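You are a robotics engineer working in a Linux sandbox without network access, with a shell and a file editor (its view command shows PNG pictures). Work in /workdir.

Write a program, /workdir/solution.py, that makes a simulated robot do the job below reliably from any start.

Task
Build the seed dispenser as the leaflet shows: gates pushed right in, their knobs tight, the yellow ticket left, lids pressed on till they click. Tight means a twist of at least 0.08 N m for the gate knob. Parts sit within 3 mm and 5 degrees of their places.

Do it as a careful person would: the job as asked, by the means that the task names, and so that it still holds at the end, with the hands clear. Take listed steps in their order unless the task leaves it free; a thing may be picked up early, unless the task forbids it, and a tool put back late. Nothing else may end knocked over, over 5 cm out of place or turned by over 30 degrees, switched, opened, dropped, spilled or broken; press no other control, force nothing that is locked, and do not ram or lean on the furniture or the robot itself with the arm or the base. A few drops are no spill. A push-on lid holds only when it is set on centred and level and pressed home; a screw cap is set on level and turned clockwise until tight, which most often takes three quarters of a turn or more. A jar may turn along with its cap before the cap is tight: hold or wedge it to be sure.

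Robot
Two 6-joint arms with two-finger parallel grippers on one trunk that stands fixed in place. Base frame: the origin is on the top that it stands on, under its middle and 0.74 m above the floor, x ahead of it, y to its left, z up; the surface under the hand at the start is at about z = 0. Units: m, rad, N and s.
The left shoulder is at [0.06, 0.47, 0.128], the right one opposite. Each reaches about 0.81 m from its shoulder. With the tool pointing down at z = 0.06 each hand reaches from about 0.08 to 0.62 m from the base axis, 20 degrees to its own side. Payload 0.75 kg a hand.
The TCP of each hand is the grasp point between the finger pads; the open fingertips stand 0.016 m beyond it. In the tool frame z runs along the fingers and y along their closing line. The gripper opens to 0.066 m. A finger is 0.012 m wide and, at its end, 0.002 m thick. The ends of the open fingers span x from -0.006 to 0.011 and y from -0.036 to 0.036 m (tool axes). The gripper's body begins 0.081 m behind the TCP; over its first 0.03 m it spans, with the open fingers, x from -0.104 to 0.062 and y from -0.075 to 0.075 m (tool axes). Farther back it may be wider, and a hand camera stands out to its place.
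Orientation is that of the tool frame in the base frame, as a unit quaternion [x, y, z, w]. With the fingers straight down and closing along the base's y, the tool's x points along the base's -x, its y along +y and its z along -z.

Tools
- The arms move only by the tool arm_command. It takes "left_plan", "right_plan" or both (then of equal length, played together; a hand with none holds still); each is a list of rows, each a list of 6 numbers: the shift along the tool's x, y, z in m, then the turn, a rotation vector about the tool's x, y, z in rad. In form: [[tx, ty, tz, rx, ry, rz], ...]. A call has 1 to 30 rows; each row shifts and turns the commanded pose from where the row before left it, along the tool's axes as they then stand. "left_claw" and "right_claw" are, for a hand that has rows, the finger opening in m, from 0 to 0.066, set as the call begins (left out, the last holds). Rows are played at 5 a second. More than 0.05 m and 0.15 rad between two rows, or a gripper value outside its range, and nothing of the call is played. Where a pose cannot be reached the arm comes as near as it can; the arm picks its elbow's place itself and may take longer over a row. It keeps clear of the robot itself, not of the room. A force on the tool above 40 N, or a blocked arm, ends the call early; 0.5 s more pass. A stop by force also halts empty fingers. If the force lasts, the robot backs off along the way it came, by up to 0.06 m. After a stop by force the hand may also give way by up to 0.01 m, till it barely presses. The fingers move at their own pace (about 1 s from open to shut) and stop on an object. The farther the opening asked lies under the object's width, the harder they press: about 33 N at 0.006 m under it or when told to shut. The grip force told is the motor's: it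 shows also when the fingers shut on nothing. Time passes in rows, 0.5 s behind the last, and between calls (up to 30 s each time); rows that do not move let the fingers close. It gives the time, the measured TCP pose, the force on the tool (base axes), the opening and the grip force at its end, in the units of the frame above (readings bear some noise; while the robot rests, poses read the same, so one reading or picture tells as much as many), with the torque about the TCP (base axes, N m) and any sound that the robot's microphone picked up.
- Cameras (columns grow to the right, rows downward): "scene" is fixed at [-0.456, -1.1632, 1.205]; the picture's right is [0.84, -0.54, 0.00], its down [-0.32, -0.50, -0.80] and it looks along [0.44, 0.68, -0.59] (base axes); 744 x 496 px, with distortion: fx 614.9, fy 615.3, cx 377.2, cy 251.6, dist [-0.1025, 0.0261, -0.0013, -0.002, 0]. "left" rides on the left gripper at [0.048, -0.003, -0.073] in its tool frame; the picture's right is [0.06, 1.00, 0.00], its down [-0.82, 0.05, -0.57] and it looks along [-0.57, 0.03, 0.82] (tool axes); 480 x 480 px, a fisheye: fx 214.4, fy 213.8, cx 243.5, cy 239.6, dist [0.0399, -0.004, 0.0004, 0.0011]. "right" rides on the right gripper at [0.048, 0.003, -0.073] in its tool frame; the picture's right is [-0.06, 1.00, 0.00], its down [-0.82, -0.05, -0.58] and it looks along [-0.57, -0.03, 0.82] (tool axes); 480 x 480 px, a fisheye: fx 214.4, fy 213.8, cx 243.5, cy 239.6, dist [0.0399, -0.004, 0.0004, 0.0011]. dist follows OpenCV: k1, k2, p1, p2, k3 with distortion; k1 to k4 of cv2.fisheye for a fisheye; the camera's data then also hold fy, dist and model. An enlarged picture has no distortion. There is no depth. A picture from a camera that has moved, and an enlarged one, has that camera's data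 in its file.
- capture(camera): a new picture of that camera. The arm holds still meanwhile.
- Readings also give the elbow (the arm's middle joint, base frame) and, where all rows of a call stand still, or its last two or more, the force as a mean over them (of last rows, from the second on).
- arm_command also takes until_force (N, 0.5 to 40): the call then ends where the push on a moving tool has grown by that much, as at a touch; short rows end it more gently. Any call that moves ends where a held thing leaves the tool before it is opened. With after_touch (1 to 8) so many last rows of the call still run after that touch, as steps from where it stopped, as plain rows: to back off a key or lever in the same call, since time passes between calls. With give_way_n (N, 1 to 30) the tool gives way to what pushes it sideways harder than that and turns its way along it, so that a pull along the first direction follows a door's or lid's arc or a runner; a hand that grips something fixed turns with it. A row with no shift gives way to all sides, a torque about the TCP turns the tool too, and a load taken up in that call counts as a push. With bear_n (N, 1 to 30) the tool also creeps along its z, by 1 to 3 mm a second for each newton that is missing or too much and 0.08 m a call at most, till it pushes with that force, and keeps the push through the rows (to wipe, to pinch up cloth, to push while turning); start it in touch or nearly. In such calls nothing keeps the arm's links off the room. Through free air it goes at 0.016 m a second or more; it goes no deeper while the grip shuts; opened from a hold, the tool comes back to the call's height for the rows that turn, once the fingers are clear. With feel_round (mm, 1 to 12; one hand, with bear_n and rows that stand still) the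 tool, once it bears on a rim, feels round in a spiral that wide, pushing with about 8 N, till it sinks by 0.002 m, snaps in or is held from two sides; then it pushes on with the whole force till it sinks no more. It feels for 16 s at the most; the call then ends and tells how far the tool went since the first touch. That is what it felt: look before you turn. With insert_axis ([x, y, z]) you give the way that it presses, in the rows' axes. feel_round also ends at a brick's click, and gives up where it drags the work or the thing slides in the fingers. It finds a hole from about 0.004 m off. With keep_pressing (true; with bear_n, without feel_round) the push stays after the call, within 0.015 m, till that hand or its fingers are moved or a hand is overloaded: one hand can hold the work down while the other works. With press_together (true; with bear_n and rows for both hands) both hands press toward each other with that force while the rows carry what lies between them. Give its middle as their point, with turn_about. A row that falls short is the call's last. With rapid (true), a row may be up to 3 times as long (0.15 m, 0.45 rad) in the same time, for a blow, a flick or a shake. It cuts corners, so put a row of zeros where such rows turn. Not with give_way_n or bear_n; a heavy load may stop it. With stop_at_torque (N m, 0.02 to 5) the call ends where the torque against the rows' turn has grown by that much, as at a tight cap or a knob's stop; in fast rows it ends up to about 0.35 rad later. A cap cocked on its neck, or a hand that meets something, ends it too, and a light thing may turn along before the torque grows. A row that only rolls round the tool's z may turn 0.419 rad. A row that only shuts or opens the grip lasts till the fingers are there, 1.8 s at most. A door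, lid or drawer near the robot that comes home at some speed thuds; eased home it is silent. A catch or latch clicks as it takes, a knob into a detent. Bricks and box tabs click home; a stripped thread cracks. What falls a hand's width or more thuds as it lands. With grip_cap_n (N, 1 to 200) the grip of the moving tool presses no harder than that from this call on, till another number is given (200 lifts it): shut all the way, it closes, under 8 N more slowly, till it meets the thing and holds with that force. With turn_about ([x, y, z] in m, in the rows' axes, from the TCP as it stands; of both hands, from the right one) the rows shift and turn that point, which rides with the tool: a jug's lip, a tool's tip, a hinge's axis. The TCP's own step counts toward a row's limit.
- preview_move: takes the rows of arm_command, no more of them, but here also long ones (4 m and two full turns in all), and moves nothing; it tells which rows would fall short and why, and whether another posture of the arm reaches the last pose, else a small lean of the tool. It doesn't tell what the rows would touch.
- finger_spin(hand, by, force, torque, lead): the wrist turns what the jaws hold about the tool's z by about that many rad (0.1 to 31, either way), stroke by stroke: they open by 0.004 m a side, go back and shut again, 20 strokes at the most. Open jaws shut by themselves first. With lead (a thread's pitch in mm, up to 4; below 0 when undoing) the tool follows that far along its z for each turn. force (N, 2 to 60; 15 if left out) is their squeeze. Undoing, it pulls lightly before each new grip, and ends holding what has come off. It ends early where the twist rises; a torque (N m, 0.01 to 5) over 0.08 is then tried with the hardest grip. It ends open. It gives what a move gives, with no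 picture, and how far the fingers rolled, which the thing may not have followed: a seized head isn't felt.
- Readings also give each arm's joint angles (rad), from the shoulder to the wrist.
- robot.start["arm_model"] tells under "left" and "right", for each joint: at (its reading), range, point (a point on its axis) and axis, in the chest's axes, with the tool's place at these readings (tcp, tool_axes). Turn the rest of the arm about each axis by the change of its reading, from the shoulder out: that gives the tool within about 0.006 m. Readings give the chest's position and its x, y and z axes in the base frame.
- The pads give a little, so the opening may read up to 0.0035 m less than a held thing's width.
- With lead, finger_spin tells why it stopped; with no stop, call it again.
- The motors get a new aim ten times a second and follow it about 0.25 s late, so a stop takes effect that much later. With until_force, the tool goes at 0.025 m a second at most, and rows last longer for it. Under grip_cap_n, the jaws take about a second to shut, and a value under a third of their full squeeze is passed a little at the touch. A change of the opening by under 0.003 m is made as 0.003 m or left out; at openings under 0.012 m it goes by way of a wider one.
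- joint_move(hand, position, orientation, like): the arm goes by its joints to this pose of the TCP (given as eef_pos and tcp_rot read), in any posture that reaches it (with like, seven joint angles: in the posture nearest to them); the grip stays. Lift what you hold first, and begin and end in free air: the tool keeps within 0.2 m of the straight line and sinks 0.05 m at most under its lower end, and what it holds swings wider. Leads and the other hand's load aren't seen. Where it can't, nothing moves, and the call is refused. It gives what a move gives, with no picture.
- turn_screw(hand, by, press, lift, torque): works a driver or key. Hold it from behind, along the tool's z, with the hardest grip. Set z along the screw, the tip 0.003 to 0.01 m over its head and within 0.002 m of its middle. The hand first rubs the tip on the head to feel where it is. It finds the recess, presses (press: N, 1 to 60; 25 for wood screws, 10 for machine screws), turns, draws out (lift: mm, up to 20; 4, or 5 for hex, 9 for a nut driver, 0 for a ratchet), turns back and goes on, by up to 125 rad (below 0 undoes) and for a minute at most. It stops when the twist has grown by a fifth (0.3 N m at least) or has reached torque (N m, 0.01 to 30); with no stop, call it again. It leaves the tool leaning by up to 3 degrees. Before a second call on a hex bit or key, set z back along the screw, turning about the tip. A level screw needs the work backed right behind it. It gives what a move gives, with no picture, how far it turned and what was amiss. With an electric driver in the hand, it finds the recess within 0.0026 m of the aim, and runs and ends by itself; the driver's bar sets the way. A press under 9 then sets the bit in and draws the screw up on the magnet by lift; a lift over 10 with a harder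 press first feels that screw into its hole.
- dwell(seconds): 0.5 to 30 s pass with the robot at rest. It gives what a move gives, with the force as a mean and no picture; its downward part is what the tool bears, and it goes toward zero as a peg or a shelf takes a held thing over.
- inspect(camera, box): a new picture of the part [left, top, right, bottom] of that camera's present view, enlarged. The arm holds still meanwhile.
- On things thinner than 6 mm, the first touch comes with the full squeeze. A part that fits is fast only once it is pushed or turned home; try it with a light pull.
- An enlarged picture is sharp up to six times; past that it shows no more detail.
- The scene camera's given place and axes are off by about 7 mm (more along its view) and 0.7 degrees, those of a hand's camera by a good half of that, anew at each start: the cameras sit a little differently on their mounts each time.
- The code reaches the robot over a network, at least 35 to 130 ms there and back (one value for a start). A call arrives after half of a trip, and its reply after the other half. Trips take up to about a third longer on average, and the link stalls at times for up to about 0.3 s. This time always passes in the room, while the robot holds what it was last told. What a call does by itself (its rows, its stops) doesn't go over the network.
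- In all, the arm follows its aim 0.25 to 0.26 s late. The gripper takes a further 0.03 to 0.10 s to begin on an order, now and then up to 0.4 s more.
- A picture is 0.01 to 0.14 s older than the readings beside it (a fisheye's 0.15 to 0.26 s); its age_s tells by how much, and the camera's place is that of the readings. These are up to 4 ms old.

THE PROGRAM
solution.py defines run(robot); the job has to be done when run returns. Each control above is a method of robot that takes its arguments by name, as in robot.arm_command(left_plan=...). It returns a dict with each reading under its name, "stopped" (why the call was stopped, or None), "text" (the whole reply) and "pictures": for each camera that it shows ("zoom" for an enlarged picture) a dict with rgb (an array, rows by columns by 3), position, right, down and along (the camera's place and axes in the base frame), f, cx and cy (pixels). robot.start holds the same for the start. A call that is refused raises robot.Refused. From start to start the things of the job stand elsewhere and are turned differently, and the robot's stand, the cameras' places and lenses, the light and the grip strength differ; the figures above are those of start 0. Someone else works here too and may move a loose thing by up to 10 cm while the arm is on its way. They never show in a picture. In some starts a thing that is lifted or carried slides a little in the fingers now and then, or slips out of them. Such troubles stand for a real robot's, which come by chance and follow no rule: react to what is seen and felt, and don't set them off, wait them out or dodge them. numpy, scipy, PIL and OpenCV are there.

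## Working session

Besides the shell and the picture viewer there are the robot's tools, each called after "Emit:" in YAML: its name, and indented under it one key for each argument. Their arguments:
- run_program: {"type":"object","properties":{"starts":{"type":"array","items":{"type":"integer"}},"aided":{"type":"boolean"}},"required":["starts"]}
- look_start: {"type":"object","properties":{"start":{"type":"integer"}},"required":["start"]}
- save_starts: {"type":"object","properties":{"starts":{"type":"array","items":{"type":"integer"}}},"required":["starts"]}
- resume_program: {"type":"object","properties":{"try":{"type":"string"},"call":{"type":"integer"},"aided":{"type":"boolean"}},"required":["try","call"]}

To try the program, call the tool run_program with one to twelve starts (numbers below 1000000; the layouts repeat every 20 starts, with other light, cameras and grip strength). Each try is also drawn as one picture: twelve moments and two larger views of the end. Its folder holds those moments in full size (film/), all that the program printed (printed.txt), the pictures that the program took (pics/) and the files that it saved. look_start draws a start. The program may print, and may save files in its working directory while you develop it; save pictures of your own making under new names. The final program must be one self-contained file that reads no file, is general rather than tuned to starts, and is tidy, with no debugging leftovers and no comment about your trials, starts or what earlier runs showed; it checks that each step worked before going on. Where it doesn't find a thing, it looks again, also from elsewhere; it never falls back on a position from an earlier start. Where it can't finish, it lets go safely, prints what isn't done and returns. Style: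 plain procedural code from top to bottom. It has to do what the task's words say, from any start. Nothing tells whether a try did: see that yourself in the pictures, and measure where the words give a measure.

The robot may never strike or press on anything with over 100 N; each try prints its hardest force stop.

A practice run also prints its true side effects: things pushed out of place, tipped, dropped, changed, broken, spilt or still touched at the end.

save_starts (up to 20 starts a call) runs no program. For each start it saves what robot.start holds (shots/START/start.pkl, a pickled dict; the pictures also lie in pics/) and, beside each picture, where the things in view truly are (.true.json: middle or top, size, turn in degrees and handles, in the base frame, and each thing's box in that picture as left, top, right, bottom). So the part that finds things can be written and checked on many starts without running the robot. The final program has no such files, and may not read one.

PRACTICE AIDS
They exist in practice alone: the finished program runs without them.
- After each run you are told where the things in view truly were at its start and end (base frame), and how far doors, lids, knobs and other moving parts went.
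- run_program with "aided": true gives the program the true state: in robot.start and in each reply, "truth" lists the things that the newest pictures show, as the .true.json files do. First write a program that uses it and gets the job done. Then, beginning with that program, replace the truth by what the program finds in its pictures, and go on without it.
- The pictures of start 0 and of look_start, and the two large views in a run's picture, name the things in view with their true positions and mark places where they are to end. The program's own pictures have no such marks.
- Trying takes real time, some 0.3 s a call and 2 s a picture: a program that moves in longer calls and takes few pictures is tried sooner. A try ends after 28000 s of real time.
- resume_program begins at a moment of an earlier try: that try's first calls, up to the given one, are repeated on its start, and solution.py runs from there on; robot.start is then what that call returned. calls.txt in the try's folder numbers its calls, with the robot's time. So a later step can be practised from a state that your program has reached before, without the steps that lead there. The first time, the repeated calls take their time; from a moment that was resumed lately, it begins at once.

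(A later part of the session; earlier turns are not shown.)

```bash
cd /workdir; cat src/h_find.py src/i_plan.py
```

```text
# ---------------------------------------------------------------- finding the parts

# Where the search for each kind begins, counted from the foot (x, y, yaw), and how far it is likely turned from that.
SEARCH = {"pan": (-0.02, 0.2, 95, 45), "bracket": (-0.22, 0.16, 0, 45), "grid": (0.18, 0.15, 0, 45),
          "block": (0.06, 0.32, 0, 45), "gate": (-0.18, 0, 0, 45), "spout": (-0.05, -0.22, 0, 40),
          "hopper": (0.06, -0.22, 0, 35), "rack": (0.02, -0.36, 0, 40), "lid": (-0.2, -0.15, 0, 45),
          "knob": (-0.2, -0.25, 0, 15)}
# The share of its edges that a part has to show to count as found. Plain shapes fit false places more easily.
LIKENESS = {"foot": 0.44, "block": 0.5, "panel": 0.5, "pan": 0.55, "grid": 0.38, "bracket": 0.41, "spout": 0.44, "gate": 0.5,
            "knob": 0.46, "hopper": 0.38, "rack": 0.35, "pane": 0.5, "ticket": 0.55, "lid": 0.52}
ON_TABLE, ANYHOW, FALLEN = spread((30, 30, 0.2), (0.1, 0.1, 15)), spread(20, 15), spread((4, 4, 6), (6, 6, 4))


def level(T):
    return pose(T[0, 3], T[1, 3], 0, yaw_of(T))


def with_contents(name):
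    return [other for other in state.things if other == name] + \
           [other for other in state.things if other != name and carried_by(other, name)]


def anchor(view, but=(), most=3):
    """Corrects the arm's errors by the known things that fill most of a picture."""
    back, shown = inv(where(view["hand"] + " camera")), []
    for name in state.things:
        if state.parent[name] is None and name not in but:
            model = MODELS[kind_of(name)]
            X = carry(back @ where(name), model["points"])
            uv = project(view, X)
            inside = (X[:, 2] > 0.02) & (uv > 0).all(1) & (uv < 480).all(1)
            if inside.mean() > 0.6:
                shown.append((inside.mean() * radius_of(model), name))
    for _, name in sorted(shown, reverse=True)[:most]:
        sense(view, with_contents(name), spread(0.4, 0.3))


def nearer_hand(point):
    return "left" if point[1] > 0.02 else "right"


def look_over(centre, reach, height, attempt=0, hand=None, farthest=0.36):
    """A picture of a square of the table."""
    hand = hand or nearer_hand(centre)
    target = np.array([centre[0], centre[1], 0.3 * height])
    poses = viewpoints(hand, target, min(farthest, 2.2 * reach + 0.7 * height), 10 + 25 * (attempt % 2))
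    if not poses:
        park(other_hand(hand))
        poses = viewpoints(hand, target, 0.3, 30)
    if not poses:
        return None
    travel(hand, poses[min(2 * attempt, len(poses) - 1)], claw=None if held_in(hand) else 0.066)
    return photograph(hand, np.array(slab(centre[0], centre[1], 2 * reach, 2 * reach, 0, 0.3 * height)), 0.0)


def enter(name, T):
    """Adds a thing that stands on the table, and what it holds, to the known things."""
    believe(name, None, level(T), ON_TABLE)
    state.things.append(name)
    for inner, U in CONTENTS.get(name, ()):
        believe(inner, name, U, spread((0.5, 0.5, 0.3), (1.2, 1.2, 0.5)))
        state.things.append(inner)


def search(names, around, turns, attempt=0):
    """Looks for things of one kind near a pose, and tells which of them it didn't find."""
    kind, names, reach = kind_of(names[0]), list(names), 0.12
    model = merge([(MODELS[kind], np.eye(4))] + [(MODELS[kind_of(inner)], U) for inner, U in CONTENTS.get(kind, ())])
    view = look_over(around[:3, 3], reach + 0.5 * radius_of(MODELS[kind]), model["high"][2], attempt)
    if view is None:
        return names
    anchor(view)
    believe("probe", None, around, spread(0.01, 0.01))
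    doubt = np.sqrt(np.diag(relative("probe", view["hand"] + " camera")[1]))
    cov = spread((3, 3, 0.7 + doubt[2] / MM), (0.3 + doubt[3] / DEG, 0.3 + doubt[4] / DEG, 3))
    for found in guesses(view, model, around, reach, turns, cov, ()):
        if not names or found["match"] < LIKENESS[kind] - 0.1 or overlaps(model, found["pose"], ()):
            continue
        close = photograph(view["hand"], carry(found["pose"], corners_of(model)))
        again = fit_in(close, model, found["pose"], cov, blockers_for(close, model, found["pose"], ()))
        if again["match"] > LIKENESS[kind] and again["count"] > 40:
            name = names.pop(0)
            enter(name, again["pose"])
            accept(close, name, again, spread(0.4, 0.3), middle_of(model))
    return names


def outward_from(around):
    """A pose, twice, and then poses all over the table, the nearest first."""
    shifts = sorted(product(np.arange(-4, 5) * 0.13, np.arange(-7, 8) * 0.13), key=np.linalg.norm)
    poses = [pose(*shift) @ around for shift in shifts[1:]]
    return [around, around] + [T for T in poses if 0.02 < T[0, 3] < 0.72 and abs(T[1, 3] - 0.08) < 0.55]


def find(names, around, turns):
    """Searches outward from a pose until these things of one kind are found."""
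    for attempt, T in enumerate(outward_from(around)):
        if names:
            names = search(names, T, turns if attempt == 0 else min(90, 2 * turns), attempt if attempt < 2 else 0)
    if names:
        raise Trouble("can't find the " + kind_of(names[0]))


def stray_fits(name, around, reach, attempt):
    """Takes a picture near a pose and fits a thing to it in each way that it may lie, also on other things."""
    kind, group = kind_of(name), with_contents(name)
    model, hand = body_of(group), nearer_hand(around[:3, 3])
    hand = other_hand(hand) if held_in(hand) and abs(around[1, 3]) < 0.2 else hand
    park(other_hand(hand))
    view = look_over(around[:3, 3], reach + 0.8 * radius_of(model), 2 * radius_of(model), attempt, hand, 0.27)
    if view is None:
        return None, []
    anchor(view, group, 6)
    view = without_known(view, group)
    fits = []
    for rest, height in product(resting_poses(kind), (0, 0.02)):
        T = raised(around, height) @ rest
        fits += guesses(view, model, T, reach, 180 if kind in TOPPLED else 90, in_own_axes(T, FALLEN, middle_of(model)), group, 3)
    fits = [found for found in fits if -0.01 < carry(found["pose"], model["points"])[:, 2].min() and found["count"] > 40]
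    return view, sorted(fits, key=lambda found: -found["merit"])


def find_again(name):
    """Searches outward for a thing that has fallen or been moved, and makes sure of it from close by."""
    kind, middle, tried = kind_of(name), middle_of(body_of(with_contents(name))), []
    before = where(name)
    for attempt, around in enumerate(outward_from(level(before @ pose(*middle)))):
        for guess in stray_fits(name, around, 0.12, attempt if attempt < 2 else 0)[1][:5]:
            at = carry(guess["pose"], middle)
            if guess["merit"] > 0.6 * LIKENESS[kind] and all(np.linalg.norm(at - other) > 0.03 for other in tried):
                tried.append(at)
                believe(name, None, guess["pose"], ANYHOW)
                view, fits = stray_fits(name, pose(*at[:2], 0, yaw_of(around)), 0.025, attempt % 2)
                if fits and fits[0]["merit"] > LIKENESS[kind] - 0.04:
                    T = fits[0]["pose"]
                    flat = T[2, 2] > np.cos(4 * DEG) and abs(T[2, 3]) < 0.004
                    believe(name, None, level(T) if flat else T, ON_TABLE if flat else ANYHOW)
                    return accept(view, name, fits[0], spread(0.5, 0.5), middle)
        tried = tried if attempt else []
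    believe(name, None, before, ANYHOW)
    raise Trouble("can't find the " + kind)


def find_leaflet():
    """The leaflet's stand behind the parts, which the arms have to keep clear of."""
    around = pose(*where("foot")[:2, 3]) @ pose(0.16, -0.2)
    for T in viewpoints("right", carry(around, (0.06, 0, 0.1)), 0.4, 50)[:12:3]:
        travel("right", T)
        view = photograph("right", carry(around, corners_of(LEAFLET_STAND)))
        for found in guesses(view, LEAFLET_STAND, around, 0.1, 20, spread((4, 4, 3), (0.5, 1, 2)), ())[:1]:
            if convinces(found):
                return state.furniture.append((LEAFLET_STAND, found["pose"]))
    raise Trouble("can't find the leaflet")


def sort_tickets():
    """Tells the tickets apart by their colour: the yellow one goes to the left."""
    def yellowness(name):
        face = np.array([(0, y, z) for y in range(-16, 17, 4) for z in (30, 35, 40)]) * MM
        pixels = project(view, carry(inv(where(view["hand"] + " camera")) @ where(name), face))
        columns, rows = np.rint(pixels).astype(int).clip(0, 479).T
        return np.median(view["tone"][rows, columns] @ [1, 0, -1])

    view = look_over(where("rack")[:3, 3], 0.08, 0.06, 1)
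    if view is None or not sense(view, with_contents("rack")):
        raise Trouble("the tickets don't show", "rack")
    state.tickets = dict(zip((-1, 1), sorted(("ticket 1", "ticket 2"), key=yellowness)))


def survey():
    """Calibrates both hands and finds every part."""
    state.unknown = [(build_model([box(100, 750, -380, 380, 0, 125), box(270, 750, 380, 620, 0, 125),
                                   box(600, 900, -400, 200, 0, 260)], spacing=500), np.eye(4))]
    for hand in HANDS:
        park(hand)
        calibrate_fingers(hand)
    if "foot" not in state.things:
        find(["foot"], pose(0.4, 0.12), 15)
    for kind, (x, y, yaw, turns) in SEARCH.items():
        if kind == "spout" and len(state.furniture) < 2:
            park("left")
            view = look_over(where("foot")[:3, 3] - [0.05, 0, 0], 0.17, 0.03, hand="right")
            if view is not None:
                anchor(view)
            find_leaflet()
        names = [kind + " 1", kind + " 2"] if kind in ("gate", "spout", "hopper", "lid", "knob") else [kind]
        find([name for name in names if name not in state.things], pose(*where("foot")[:2, 3]) @ pose(x, y, 0, yaw), turns)
    state.unknown = []
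    sort_tickets()


# ---------------------------------------------------------------- the leaflet, and how to hold each part

# The steps in their order: the kind of part and its side (1 left, -1 right, 0 middle).
LEAFLET = [("panel", -1), ("panel", 1), ("pan", 0), ("grid", 0), ("bracket", 0)] + \
          [(kind, side) for kind in ("spout", "gate", "knob", "hopper", "pane", "ticket", "lid") for side in (-1, 1)]

# For each kind: what takes it, its place in that (mm), how deep it goes in (mm) and how hard it is pressed home (N).
SEATS = {"panel": ("foot", (0, 84, 12), 24, 9), "pan": ("foot", (0, 0, 12), 5, 2), "grid": ("pan", (0, 0, 4), 14, 2),
         "bracket": ("foot", (0, 0, 99), 25, 10), "spout": ("bracket", (0, 45, -6), 36, 7),
         "gate": ("spout", (-27, 0, 39.8), 60, 4.5), "knob": ("gate", (-36, 0, 17.8), 9.2, 3),
         "hopper": ("spout", (0, 0, 49), 15, 8), "pane": ("hopper", (-22, 0, 43.5), 71.5, 0),
         "ticket": ("hopper", (-42.6, 0, 92), 12, 2), "lid": ("hopper", (0, 0, 108.5), 6.5, 25)}

APPROACHES = {"pan": 135, "grid": 135, "lid": 35}

# The steps by which a tip enters a mouth: how far before it, and how much too high (mm).
# The gate comes in high and is then laid on the shelf in front of its slot.
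STRAIGHT_IN = [(6, 0), (4, 0), (2, 0), (0, 0), (-2, 0), (-4, 0)]
ENTRIES = {"gate": [(5, 3), (1, 3), (-3, 3), (-5, 1.5), (-6, 0), (-7, -0.7), (-10, -0.5), (-13, -0.3), (-16, 0)],
           "knob": [(6, 0), (4, 0), (2, 0), (0, 0), (-1.2, 0), (-3.5, 0)]}

# Where the pads may pinch each kind (x, y, z in mm), the hand's yaw there, the width held and the opening before.
GRIPS = {"panel": [(0, 0, 98, 0, 12, 30)],
         "pan": [(-48.9, 0, 12.5, -90, 2.2, 18), (48.9, 0, 12.5, -90, 2.2, 18)],
         "grid": [(0, 0, 8, 0, 46.4, 58), (-18, 0, 8, 0, 46.4, 58)],
         "bracket": [(0, 0, 23, 0, 52.6, 66)],
         "spout": [(0, 0, 59, 0, 49, 66), (0, 0, 59, -90, 49, 66)],
         "gate": [(-36, 0, 11, 0, 15.7, 30)],
         "knob": [(-4, 0, 11, 0, 25, 42)],
         "hopper": [(0, 0, 103, 0, 58, 66), (36.5, 0, 105, -90, 3, 20), (8, -27.5, 105, 0, 3, 20), (8, 27.5, 105, 0, 3, 20)],
         "pane": [(0, 2, 57, -90, 3, 13)],
         "ticket": [(0, 4, 38, -90, 3, 16)],
         "lid": [(0, 0, 17, 0, 6.9, 24)]}
# More places for the pads, on parts that have toppled.
SPARE_GRIPS = {"spout": [(0, 0, 42.5, 0, 56, 66), (0, 0, 18, 0, 36, 54), (0, 0, 18, -90, 36, 54)],
               "hopper": [(12, 0, 75, 0, 58, 66), (0, 0, 8, 0, 40, 58), (0, 0, 8, -90, 40, 58)],
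               "knob": [(0, 0, 9.5, 0, 25, 42)]}
# The flat parts are passed from hand to hand, and the giver holds them low on one side.
GIVING_GRIPS = {"pane": [(0, -19, 38, 90, 3, 16)], "ticket": [(0, -16, 22, 90, 3, 16)]}
SAME_WHEN_TURNED = {"panel": 180, "pan": 180, "grid": 180, "pane": 180, "lid": 180, "knob": 30}


def seat_for(kind, side):
    holder, (x, y, z), depth, force = SEATS[kind]
    return SimpleNamespace(kind=kind, side=side, holder=state.mounted.get((holder, side)) or state.mounted[holder, 0],
                           pose=pose(x * MM, side * y * MM, z * MM), depth=depth * MM, force=force,
                           drop=0.0175 if kind == "pane" else 0.0, approach=APPROACHES.get(kind, depth + 20) * MM,
                           steps=np.array(ENTRIES.get(kind, STRAIGHT_IN)) * MM, out=np.array([-1, 0, 0] if kind == "gate" else [0, 0, 1]))


def short_of(seat, distance):
    """A part's pose when it still has that far to go into its seat."""
    return where(seat.holder) @ pose(*seat.out * distance) @ seat.pose


def tool_for(name, seat, distance):
    return short_of(seat, distance) @ inv(state.value[name])


def offset_from(name, seat):
    """How far a part is from its seat: the distance still to go, the shift aside, and the turn."""
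    d = untwist(inv(short_of(seat, 0)) @ where(name))
    return d[:3] @ seat.out, d[:3] - (d[:3] @ seat.out) * seat.out, d[3:]


def has_entered(name, seat, spare=0.0):
    to_go, aside, tilt = offset_from(name, seat)
    return -0.01 < to_go < seat.depth + seat.steps[-2, 0] - 0.0002 + spare \
        and np.linalg.norm(aside) < 0.006 and np.linalg.norm(tilt[:2]) < 5.5 * DEG


def is_fast(name, seat):
    """Whether a part may have caught in its seat, so that it mustn't be pulled at."""
    return has_entered(name, seat) and (seat.kind == "knob" or state.clicked)


def is_near(name, seat):
    to_go, aside, _ = offset_from(name, seat)
    return -0.01 < to_go < seat.approach - 0.005 and np.linalg.norm(aside) < 0.02


def grips_at(places, tilts, flips=(0, 180)):
    """Ways to hold a part, each with the tool's pose in the part's frame."""
    return [SimpleNamespace(tool=pointing(x * MM, y * MM, (z + 2.2 * np.sin(2 * abs(tilt) * DEG)) * MM, yaw + flip, tilt) @ PINCH,
                            width=width * MM, opening=opening * MM, tilt=tilt, cost=rank / 4)
            for rank, (x, y, z, yaw, width, opening) in enumerate(places) for flip in flips for tilt in tilts]


@cache
def all_grips(kind):
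    """The ways to hold a kind of part from any side, in which only the pads touch it."""
    part = as_obstacles([(MODELS[kind], np.eye(4))])
    return [grip for grip in grips_at(GRIPS[kind] + SPARE_GRIPS.get(kind, []), range(-180, 180, 10))
            if all(clearance(hand_bodies(grip.tool, opening), part, 0.002, False) > 0 for opening in (grip.opening, grip.width + 0.002))]


def turns_of(kind):
    return [pose(yaw=yaw) for yaw in range(0, 360, SAME_WHEN_TURNED.get(kind, 360))]


def awkward(q):
    """How near postures come to a stretched arm, a straight wrist or a joint's end."""
    return 12 * (1.0 - q[..., 2]).clip(0) ** 2 + 6 * (0.7 - q[..., 4]).clip(0) ** 2 + 20 * (q[..., 4] - 1.9).clip(0) ** 2 \
        + 0.1 * q[..., 5] ** 2 + 6 * (np.abs(q[..., 5]) - 2.4).clip(0) ** 2


def strain(hand, poses, opening, obstacles, margin=0.007):
    """How hard it is for the empty hand to work at some tool poses; infinite where it can't."""
    worst = 0.0
    for T in poses:
        q = joints_to(hand, T)
        if q is None:
            return np.inf
        bodies = hand_bodies(T, opening)
        fingers, rest = clearance(bodies[:2], obstacles), clearance(bodies[2:] + link_bodies(hand, q), obstacles)
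        if fingers < min(0.001, margin) or rest < margin:
            return np.inf
        worst = max(worst, awkward(q) + 100 * (0.02 - rest) + 300 * max(0, 0.004 - fingers))
    return worst


def strain_at(hand, T, grip, obstacles):
    """The strain of taking or leaving a part that lies at T."""
    tool = T @ grip.tool
    poses = [tool, backed(tool, 0.06), raised(tool, 0.04), backed(tool, 0.025)]
    return leaning(tool) + (strain(hand, poses, grip.opening, obstacles) if leaning(tool) < np.inf else 0)


def strain_in(seat, tool, opening, obstacles, margin):
    """The strain of putting a part into its seat with the tool at this pose in the part's frame."""
    poses = [short_of(seat, distance) @ tool for distance in (seat.drop, seat.depth, seat.approach)]
    return strain("left", poses + [backed(poses[0], 0.04)], opening, obstacles, margin)


def mounting_grips(kind, seat, but):
    """The grips with which the left hand can put a part into its seat, each with its cost."""
    obstacles = obstacles_for("left", but, other_arm=False)
    grips = grips_at(GRIPS[kind], (0,), (0,)) if kind == "knob" else grips_at(GRIPS[kind], range(0, 51, 10))
    costs = [(grip.cost + (grip.tilt / 32) ** 2 + strain_in(seat, grip.tool, grip.opening, obstacles, 0.002), grip) for grip in grips]
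    return [(cost, grip) for cost, grip in costs if cost < np.inf]


def can_mount(name, seat):
    """Whether a part can still go into its seat as it now lies in the left hand."""
    return kind_of(name) in GIVING_GRIPS or \
        strain_in(seat, inv(state.value[name]), state.grip["left"].opening, obstacles_for("left", other_arm=False), -0.002) < np.inf


def grip_in_seat(name, seat):
    """The grip with which the left hand can take hold again of a part that it has left at its seat, or None."""
    obstacles = obstacles_for("left", [name], other_arm=False)
    costs = [(cost + strain("left", [backed(where(name) @ grip.tool, d) for d in (0, 0.06)], grip.opening, obstacles, -0.001), grip)
             for cost, grip in mounting_grips(kind_of(name), seat, [name])]
    return min([(np.inf, None)] + costs, key=lambda c: c[0])[1]


def staging_places(name, obstacles):
    """Poses on the table, between the arms, in which a part might be set down, each with its cost."""
    rests, spots = resting_poses(kind_of(name)), []
    middle = np.array([0.27, 0.03]) if where(name)[1, 3] < 0.2 else np.array([0.3, 0.3])
    for spot in sorted(product(np.arange(0.12, 0.52, 0.02), np.arange(-0.2, 0.5, 0.02)), key=lambda s: np.linalg.norm(s - middle)):
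        if len(spots) < 18 and all(np.hypot(*np.subtract(spot, other)) > 0.05 for other in spots):
            if clearance([(MODELS[kind_of(name)], pose(*spot) @ rests[0])], obstacles, floor=False) > 0.015:
                spots.append(spot)
    return [(3 * np.linalg.norm(spot - middle) + (0 if stands(rest) else 3), pose(*spot, 0, yaw) @ rest)
            for spot in spots for rest in rests for yaw in range(0, 360, 30)
            if not (stands(rest) and kind_of(name) in GIVING_GRIPS)]


def leaning(tools):
    """The cost of working with the tool off the vertical, the more so with its motor underneath."""
    lean = np.degrees(np.arccos(-tools[..., 2, 2].clip(-1, 1)))
    return np.where(lean < 72, (lean / 40) ** 2 + tools[..., 2, 0].clip(0), np.inf)


def shortest_way(cost, finish, stay):
    """The cheapest chain of holds and places, where cost[hold, place] is that of taking or leaving the part there,
    finish that of ending in a hold and stay that of using a place. It starts at place 0, or else in hold 0."""
    onward = finish
    for moves in range(3):
        from_place = (cost + onward[:, None]).min(0)
        onward = np.minimum(finish, (cost + (from_place + stay)).min(1))
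    from_place = (cost + onward[:, None]).min(0)
    chain = [((cost[:, 0] + onward).argmin(), 0)] if from_place[0] < np.inf else []
    hold = chain[0][0] if chain else 0
    while onward[hold] < finish[hold]:
        place = (cost[hold] + from_place + stay).argmin()
        chain.append((hold, place))
        hold = (cost[:, place] + onward).argmin()
        chain.append((hold, place))
    return chain, sum(cost[link] for link in chain) + sum(stay[place] for _, place in chain if place) / 2 + finish[hold]


def plan_moves(name, goals, per_move):
    """Plans how to get a part into one of the holds that will do (cost, hand, grip), setting it down and taking it
    anew where needed. Tells the first step. Steps are judged by reach alone until they turn up in the best plan."""
    kind, carrier = kind_of(name), state.parent[name]
    obstacles = obstacles_for("left", [name], other_arm=False)
    present = SimpleNamespace(tool=inv(state.value[name]), opening=state.grip[carrier].opening, cost=0) if carrier in HANDS else None
    holds = [(np.inf, carrier, present)] + goals + [(np.inf, hand, grip) for hand in HANDS for grip in all_grips(kind)]
    stay, places = map(np.array, zip((np.inf, where(name)), *staging_places(name, obstacles)))
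    cost = np.full((len(holds), len(places)), np.inf, np.float32)
    for row, (_, hand, grip) in zip(cost, holds):
        for turned in turns_of(kind) if grip else ():
            tools = places @ (turned @ grip.tool)
            row[:] = np.fmin(row, awkward(postures(hand, tools)) + leaning(tools) + grip.cost + 0.8)
    cost[:, 0] = np.inf if present else cost[:, 0]
    finish, chosen = np.array([final for final, _, _ in holds], np.float32), {}
    for attempt in range(2500):
        chain, total = shortest_way(cost, finish, (stay + per_move).astype(np.float32))
        if total == np.inf:
            break
        if all(link in chosen for link in chain):
            return SimpleNamespace(cost=total, name=name, hand=holds[chain[0][0]][1], grip=holds[chain[0][0]][2],
                                   pose=chosen[chain[0]], last=len(chain) == 1)
        for hold, place in set(chain) - set(chosen):
            _, hand, grip = holds[hold]
            cost[hold, place], chosen[hold, place] = min(
                ((strain_at(hand, places[place] @ turned, grip, obstacles) + grip.cost, places[place] @ turned)
                 for turned in turns_of(kind)), key=lambda option: option[0])
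            if place and clearance([(MODELS[kind], places[place])], obstacles, floor=False) < 0.012:
                stay[place] = np.inf
    return SimpleNamespace(cost=np.inf)


def best_meeting(name, mounting):
    """Where the right hand should hold out a flat part, and the grip with which the left hand takes it there."""
    best, giving = (np.inf,), state.grip["right"]
    room = obstacles_for("right", other_arm=False)
    for x, y, z, roll in product((0.27, 0.22), (0.0, -0.06), (0.18, 0.24), (0, -15, 15)):
        T = pose(x, y, z, roll=roll)
        tool = T @ inv(state.value[name])
        cost = strain("right", [tool, backed(tool, 0.05)], giving.opening, room)
        if cost < best[0]:
            obstacles = obstacles_for("left", [name], other_arm=False, extra=hand_bodies(tool, giving.opening))
            for more, grip in mounting:
                total = cost + more + strain("left", [backed(T @ grip.tool, d) for d in (0, 0.06)], grip.opening, obstacles)
                best = min(best, (total, tool, grip), key=lambda b: b[0])
    return best
```

```bash
cd /workdir; cat src/j_take.py src/k_fit.py
```

```text
# ---------------------------------------------------------------- taking and leaving parts

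JUST_TAKEN = spread((1.5, 0.3, 1.5), (1, 2, 1))
SLIDING = spread((1, 0.1, 1), (0.3, 1.2, 0.3))
NUDGED = spread((0.7, 0.7, 0.01), (0.01, 0.01, 0.4))


def standing_on(name):
    """The thing on the table that carries a part, or the part itself."""
    return name if state.parent[name] in (None,) + HANDS else standing_on(state.parent[name])


def look_at_loose(hand, name):
    """Learns the exact place of a part that is to be taken."""
    base = standing_on(name)
    if state.parent[base] is None:
        loosen(base, in_own_axes(where(base), NUDGED, (0, 0, 0)))
    view = photograph(hand, outline_of(with_contents(base)), 0.1)
    for thing in dict.fromkeys([base, name]):
        if not sense(view, with_contents(thing)) and state.parent[base] is None:
            raise Trouble("the %s is not where it was" % kind_of(thing), thing)


def fills_grip(hand, grip):
    return max(0.001, grip.width - 0.004) < opening_of(hand) < grip.width + 0.003


def check_held(hand, name):
    if not fills_grip(hand, state.grip[hand]) or not sense_together([photograph(hand, outline_of([name]), 0.1)], name):
        raise Trouble("the %s doesn't show in the hand" % kind_of(name))


def close_on(hand, name, grip, turned):
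    """Shuts the fingers on a part, which they draw to their middle and turn their way."""
    set_claw(hand, 0.0)
    if not fills_grip(hand, grip):
        raise Trouble("the fingers missed the " + kind_of(name))
    off = untwist(PINCH @ inv(where(hand)) @ where(name) @ turned @ grip.tool @ inv(PINCH)) * [1, 0, 1, 0, 1, 0]
    state.value[name] = inv(PINCH) @ twist(off) @ PINCH @ inv(grip.tool)
    believe(name, hand, state.value[name], about_pinch(name, JUST_TAKEN))
    state.grip[hand] = grip


def grasp(hand, name, grip, turned):
    """Goes to a part, looking again on the way, and shuts the fingers on it."""
    def goal(distance):
        return backed(where(name) @ turned @ grip.tool, distance)

    travel(hand, goal(0.06), claw=grip.opening)
    look_at_loose(hand, name)
    glide(hand, goal(0.03), rest=2)
    look_at_loose(hand, name)
    nudge(hand, goal(0.024))
    nudge(hand, goal(0.019))
    glide(hand, goal(0.003), 0.006)
    steer(hand, goal(0), within=1.2, tries=3)
    close_on(hand, name, grip, turned)


def take(hand, name, grip, turned):
    """Picks a loose part up and lifts it clear."""
    park(other_hand(hand))
    grasp(hand, name, grip, turned)
    glide(hand, raised(where(hand), 0.04), 0.008, rest=2)
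    check_held(hand, name)


def withdraw(hand):
    set_claw(hand, state.grip[hand].opening)
    clear = backed(where(hand), 0.045)
    glide(hand, raised(where(hand), 0.045) if joints_to(hand, clear) is None else clear, 0.009, rest=2)


def put_down(hand, name, T):
    """Sets a held part down on the table."""
    travel(hand, raised(T, 0.03) @ inv(state.value[name]))
    loosen(name, about_pinch(name, SLIDING))
    check_held(hand, name)
    glide(hand, raised(T, 0.004) @ inv(state.value[name]), 0.006)
    for height in (0.001, -0.0015):
        nudge(hand, raised(T, height) @ inv(state.value[name]))
    relax(hand)
    if stands(T):
        believe(name, None, level(where(name)), spread((2, 2, 0.2), (0.1, 0.1, 2)))
    else:
        believe(name, None, where(name), in_own_axes(T, FALLEN, middle_of(MODELS[kind_of(name)])))
    withdraw(hand)
    look_at_loose(hand, name)


def bring(names, goals):
    """Gets one of some like parts into one of the holds that will do. Tells which part it is."""
    for moves in range(9):
        held = [name for name in names if state.parent[name] in HANDS]
        step = min((plan_moves(name, goals, 1.5 + moves / 2) for name in held or names), key=lambda step: step.cost)
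        if step.cost == np.inf:
            break
        if held:
            put_down(step.hand, step.name, step.pose)
        else:
            take(step.hand, step.name, step.grip, inv(where(step.name)) @ step.pose)
            if step.last:
                return step.name
    raise Trouble("no hand can take the " + kind_of(names[0]), *(name for name in names if state.parent[name] not in HANDS))


def hand_over(name, mounting):
    """The right hand passes a flat part to the left hand."""
    meeting = best_meeting(name, mounting)
    if meeting[0] == np.inf:
        raise Trouble("the hands can't meet")
    travel("right", meeting[1])
    loosen(name, about_pinch(name, SLIDING))
    check_held("right", name)
    grasp("left", name, meeting[2], np.eye(4))
    withdraw("right")
    check_held("left", name)


def set_aside(name):
    step = plan_moves(name, [(0, state.parent[name], grip) for grip in all_grips(kind_of(name))], 0)
    if step.cost == np.inf:
        raise Trouble("there is no room to set the %s down" % kind_of(name))
    put_down(step.hand, name, step.pose)


def take_back(name, seat):
    """Takes hold again of a part that doesn't sit right in its seat."""
    grip = grip_in_seat(name, seat)
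    if grip is None:
        state.mounted[seat.kind, seat.side] = name
        state.doubts.append(name)
        raise Trouble("the fingers can't get at the " + seat.kind)
    grasp("left", name, grip, np.eye(4))


def draw_out(name, seat):
    """Takes a held part that is at its seat straight back out."""
    if is_near(name, seat):
        way = where(seat.holder)[:3, :3] @ seat.out * (seat.approach - offset_from(name, seat)[0])
        glide("left", pose(*way) @ where("left"), 0.006, rest=2)


def fetch(names, seat):
    """Gets one of some like parts into the left hand, held so that it can be mounted. Tells which it is."""
    kind = kind_of(names[0])
    mounting = mounting_grips(kind, seat, names)
    if not mounting:
        raise Trouble("the %s's seat is out of reach" % kind)
    for name in names:
        if state.parent[name] == seat.holder:
            take_back(name, seat)
    for name in held_in("left"):
        if is_fast(name, seat):
            return name
        draw_out(name, seat)
        if can_mount(name, seat):
            return name
    if kind not in GIVING_GRIPS:
        return bring(names, [(cost, "left", grip) for cost, grip in mounting])
    if not held_in("right"):
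        bring(names[:1], [((60 - grip.tilt) / 8, "right", grip) for grip in grips_at(GIVING_GRIPS[kind], (60, 50), (0,))])
    hand_over(held_in("right")[0], mounting)
    return held_in("left")[0]


# ---------------------------------------------------------------- fitting a held part into its seat

STIFFNESS, JOINT_STIFFNESS = 1000.0, np.array([150, 220, 320, 90, 110, 25])
THREAD, PITCH, TIGHT = 0.0068, 0.001, 0.2


def play_of(name):
    """How far a mounted part may lie from the middle of its seat."""
    return spread((2.5, 0.4, 0.3), (0.3, 0.3, 0.8)) if kind_of(name) == "gate" else spread(0.4, 0.4)


def shown_share(eye, model, T, bodies):
    points = carry(T, some_points(model))
    clear = ~hidden(some_points(model), carry(inv(T), eye), model["opaque"])
    count = clear.sum()
    for other, U in in_the_way(eye, model, T, bodies):
        clear &= ~hidden(carry(inv(U), points), carry(inv(U), eye), other["opaque"])
    return clear.sum() / max(1, count)


def watch(hand, name, seat):
    """Takes the idle hand to where its camera shows a part go into its seat."""
    worker, model = other_hand(hand), MODELS[kind_of(name)]
    working = [reach_for(worker, tool_for(name, seat, d)) for d in (seat.depth + 0.005, 0.02)]
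    busy = [body for q in working for body in hand_bodies(true_tool(worker, q), 0.066) + link_bodies(worker, q)]
    obstacles = obstacles_for(hand, extra=busy)
    T = short_of(seat, seat.depth)
    target = carry(T, middle_of(model) * [1, 1, 0.5])
    choices = []
    for yaw in range(0, 121, 15):
        for tilt in (40, 55, 70, 85):
            for distance in (0.18, 0.24, 0.3):
                tool = pointing(*target, yaw_of(T) + (yaw if hand == "right" else -yaw), tilt) @ pose(-0.045, 0, 0.073 - distance)
                q = joints_to(hand, tool)
                if q is not None and q[2] > 0.6:
                    choices.append((abs(yaw - 50) / 150 + abs(tilt - 62) / 150 + distance, q, tool))
    usable = []
    for cost, q, tool in choices:
        if arm_clearance(hand, q, obstacles, 0.066) > 0.024:
            eye = carry(tool, state.value[hand + " camera"][:3, 3])
            cost -= shown_share(eye, model, T, thing_bodies([name]) + busy[:3])
            cost -= shown_share(eye, MODELS[kind_of(seat.holder)], where(seat.holder), thing_bodies([name, seat.holder]))
            usable.append((cost, q, tool))
    for _, q, tool in sorted(usable, key=lambda c: c[0])[:6]:
        if find_path(hand, q) is not None:
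            return travel(hand, tool, claw=0.066)


def look_at_joint(name, seat):
    """Looks at a part and its seat with both cameras. Tells whether the part was seen."""
    built = [thing for thing in with_contents("foot") if thing != name]
    near = [seat.holder] + [thing for thing in with_contents(seat.holder) if thing not in (name, seat.holder)]
    views = [photograph(hand, outline_of([name] + near)) for hand in HANDS if not state.parked[hand]]
    if not any([sense(view, body) for view in views for body in ([built] if seat.holder == "foot" else [built, near])]):
        raise Trouble("the dispenser is not where it was", "foot")
    return sense_together(views, name)


def look_at_held(name, seat):
    """The same, for a part that may have slid in the fingers."""
    loosen(name, about_pinch(name, SLIDING))
    return look_at_joint(name, seat)


def tip_of(name, seat):
    """The middle of the end of a held part that goes in first, in the tool frame."""
    return carry(state.value[name], np.where(seat.out < 0, MODELS[kind_of(name)]["high"], 0))


def line_up(hand, name, seat):
    """Brings a held part's tip to just before the mouth of its seat, by the pictures."""
    loosen("foot", NUDGED)
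    if seat.holder != "foot":
        loosen(seat.holder, play_of(seat.holder))
    if not look_at_held(name, seat):
        raise Trouble("the %s doesn't show in the hand" % kind_of(name))
    if not can_mount(name, seat):
        raise Trouble("the %s has slid in the fingers" % kind_of(name))
    glide(hand, raised(tool_for(name, seat, seat.depth + 0.013), seat.steps[0, 1]), 0.006)
    nudge(hand, raised(tool_for(name, seat, seat.depth + 0.009), seat.steps[0, 1]), tip_of(name, seat))
    look_at_joint(name, seat)


def advance(hand, name, seat, distance, high=0.0):
    """A short move to that far from the seat, but never back. Tells how far the tip stays behind, and aside."""
    distance, tip = min(distance, offset_from(name, seat)[0]), tip_of(name, seat)
    goal = raised(tool_for(name, seat, distance), high)
    nudge(hand, goal, tip)
    miss = (carry(where(hand), tip) - carry(goal, tip)) @ where(seat.holder)[:3, :3]
    return miss @ seat.out, np.linalg.norm(np.cross(miss, seat.out))


def press(hand, seat, force):
    """Pushes toward a seat till the hand has fallen as far behind its command as that force takes."""
    way = -where(seat.holder)[:3, :3] @ seat.out
    start, sent = where(hand)[:3, 3], 0.0
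    for step in range(6):
        missing = force / STIFFNESS - sent + (where(hand)[:3, 3] - start) @ way
        if missing < 0.0008:
            break
        send(hand, [joints_for(hand, pose(*way * missing) @ tool_at(hand, state.aim[hand]))], 0.003, rest=1)
        sent += missing


def roll(hand, angle, step, **limit):
    """Turns the tool about its own axis, clockwise for a positive angle. Tells whether a limit stopped it."""
    for part in np.diff(np.linspace(0, angle, 1 + int(np.ceil(abs(angle) / step / 30)))):
        count = int(np.ceil(abs(part) / step))
        note(state.robot.arm_command(**{hand + "_plan": [[0, 0, 0, 0, 0, part / count]] * count}, **limit))
        state.aim[hand] = state.aim[hand] + np.eye(6)[5] * MIRROR[hand] * part
        if state.reply["stopped"]:
            lose_aim(hand)
            if "torque" not in state.reply["stopped"]:
                raise Trouble("the %s arm was stopped: %s" % (hand, state.reply["stopped"]))
            return True
    return False


def room_to_roll(hand, way):
    """How far the wrist can still turn clockwise (way 1) or back (way -1)."""
    return way * 2.7 - MIRROR[hand][5] * state.aim[hand][5]


def feels_tight(hand):
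    """Twists a little further, step by step, till the knob resists with well over the torque that is asked."""
    for step in range(10):
        roll(hand, 0.025, 0.025)
        if -np.dot(state.reply[hand + "_moment"], where(hand)[:3, 2]) > TIGHT:
            return True
    return False


def centre_on(hand, name):
    centred = where(hand).copy()
    centred[:3, 3] = (where(name) @ state.grip[hand].tool)[:3, 3]
    steer(hand, centred, within=1.5, tries=2)


def screw_on(hand, name, seat):
    """Turns a knob that sits on its stud, stroke by stroke, till it is tight, and keeps its gate pushed in."""
    park(other_hand(hand))
    slot, height = seat_for("gate", seat.side), min(THREAD, offset_from(name, seat)[0])
    advance(hand, name, seat, height - 0.003)
    for stroke in range(12):
        angle = room_to_roll(hand, 1)
        tight = roll(hand, angle, 0.3 if height > 0.003 else 0.1, stop_at_torque=0.1) and feels_tight(hand)
        height = 0 if tight else max(0, height - PITCH * angle / (2 * np.pi))
        believe(name, seat.holder, raised(seat.pose, height), spread(0.7, 0.8))
        if tight or stroke == 0:
            relax(hand)
        if tight:
            press(hand, slot, slot.force)
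            return believe(seat.holder, slot.holder, slot.pose, play_of(seat.holder))
        set_claw(hand, 0.048)
        centre_on(hand, name)
        roll(hand, room_to_roll(hand, -1), 0.4)
        centre_on(hand, name)
        set_claw(hand, 0.0)
        if not fills_grip(hand, state.grip[hand]):
            raise Trouble("the knob has left the fingers")
        press(hand, slot, 3)
    raise Trouble("the knob doesn't get tight")


def click_on(hand, name, seat):
    """Presses a lid harder and harder till it clicks."""
    glide(hand, tool_for(name, seat, 0), 0.003)
    brace = -2.5 * jacobian(hand, state.q[hand])[2] / JOINT_STIFFNESS
    for step in range(16):
        clicked = state.clicked
        send(hand, [state.aim[hand] + brace], 0.003, rest=1)
        if clicked or state.reply[hand + "_force"][2] > 35:
            break
    if not state.clicked:
        relax(hand)
        raise Trouble("the lid doesn't click")


def lead_tip(hand, name, seat):
    """Leads a tip through the mouth of its seat. It makes sure of its aim just before, and gives up if it is held back."""
    held_back = 0.0
    for before, high in list(seat.steps) + [seat.steps[-1]]:
        for attempt in range(3 if 0 < before < 0.003 else 1):
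            behind, aside = advance(hand, name, seat, seat.depth + before, high)
            if aside < 0.0009:
                break
        held_back = held_back + behind if behind > 0.001 else 0.0
        if held_back > 0.01 or before == seat.steps[-1, 0] and has_entered(name, seat):
            return


def lead_in(hand, name, seat):
    """Carries a held part to its seat and leads its tip in."""
    travel(hand, raised(tool_for(name, seat, seat.approach), seat.steps[0, 1]))
    if seat.approach > seat.depth + 0.03:
        look_at_joint(name, seat)
        steer(hand, tool_for(name, seat, seat.approach - 0.005), within=2)
        glide(hand, tool_for(name, seat, seat.depth + 0.027), 0.008)
    watch(other_hand(hand), name, seat)
    for attempt in range(4):
        line_up(hand, name, seat)
        lead_tip(hand, name, seat)
        felt = has_entered(name, seat)
        if seat.kind == "gate" or not felt:
            relax(hand)
        look_at_held(name, seat)
        if has_entered(name, seat, 0.0015 * felt):
            return
        glide(hand, tool_for(name, seat, seat.depth + 0.02), 0.006, rest=2)
    raise Trouble("the %s won't go in" % seat.kind)


def slide_in(hand, name, seat):
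    """Pushes a part along its seat in short steps. It is set straight first, and again wherever it jams."""
    def to_go():
        return offset_from(name, seat)[0] - seat.drop

    jammed = True
    for step in range(14):
        if to_go() < 0.004:
            return
        if jammed:
            nudge(hand, tool_for(name, seat, seat.drop + to_go() + (0.003 if step else -0.001)))
        before = to_go()
        glide(hand, pose(*-where(seat.holder)[:3, :3] @ seat.out * min(before, 0.009)) @ where(hand), 0.004)
        jammed = to_go() > max(0.004, before - 0.003)
        if jammed:
            relax(hand)
            look_at_held(name, seat)
    raise Trouble("the %s jams" % seat.kind)


def sits_right(name, seat, spare=0.0):
    """Whether a part is in its seat, with none of its corners standing proud."""
    corners = corners_of(MODELS[kind_of(name)])
    proud = ((carry(inv(short_of(seat, 0)) @ where(name), corners) - corners) @ seat.out).max()
    limit = {"gate": 0.002, "pan": 0.0025, "grid": 0.004}.get(kind_of(name), 0.003)
    return proud < limit + spare and np.linalg.norm(offset_from(name, seat)[1]) < 0.003 + spare


def drive_home(hand, name, seat):
    """Takes a part that has entered its seat the rest of the way."""
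    if kind_of(name) == "knob":
        screw_on(hand, name, seat)
        relax(hand)
    elif kind_of(name) == "lid":
        click_on(hand, name, seat)
        relax(hand)
    else:
        slide_in(hand, name, seat)
        glide(hand, tool_for(name, seat, seat.drop), 0.004)
        press(hand, seat, seat.force)
        relax(hand)
        look_at_joint(name, seat)
        if not sits_right(name, seat, 0.0015 + 1.3 * seat.drop):
            raise Trouble("the %s is stuck on its way in" % kind_of(name))


def install(hand, name, seat):
    """Puts a held part into its seat, lets go of it, and looks whether it stays there."""
    if not has_entered(name, seat):
        lead_in(hand, name, seat)
    drive_home(hand, name, seat)
    believe(name, seat.holder, seat.pose, spread(0.7, 0.8))
    state.mounted[seat.kind, seat.side] = name
    withdraw(hand)
    right = look_at_joint(name, seat) and sits_right(name, seat)
    if seat.kind == "knob":
        right = right and sits_right(seat.holder, seat_for("gate", seat.side))
    if not right and seat.kind != "lid":
        del state.mounted[seat.kind, seat.side]
        raise Trouble("the %s is not in its place" % seat.kind)
    believe(name, seat.holder, seat.pose, play_of(name))
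```

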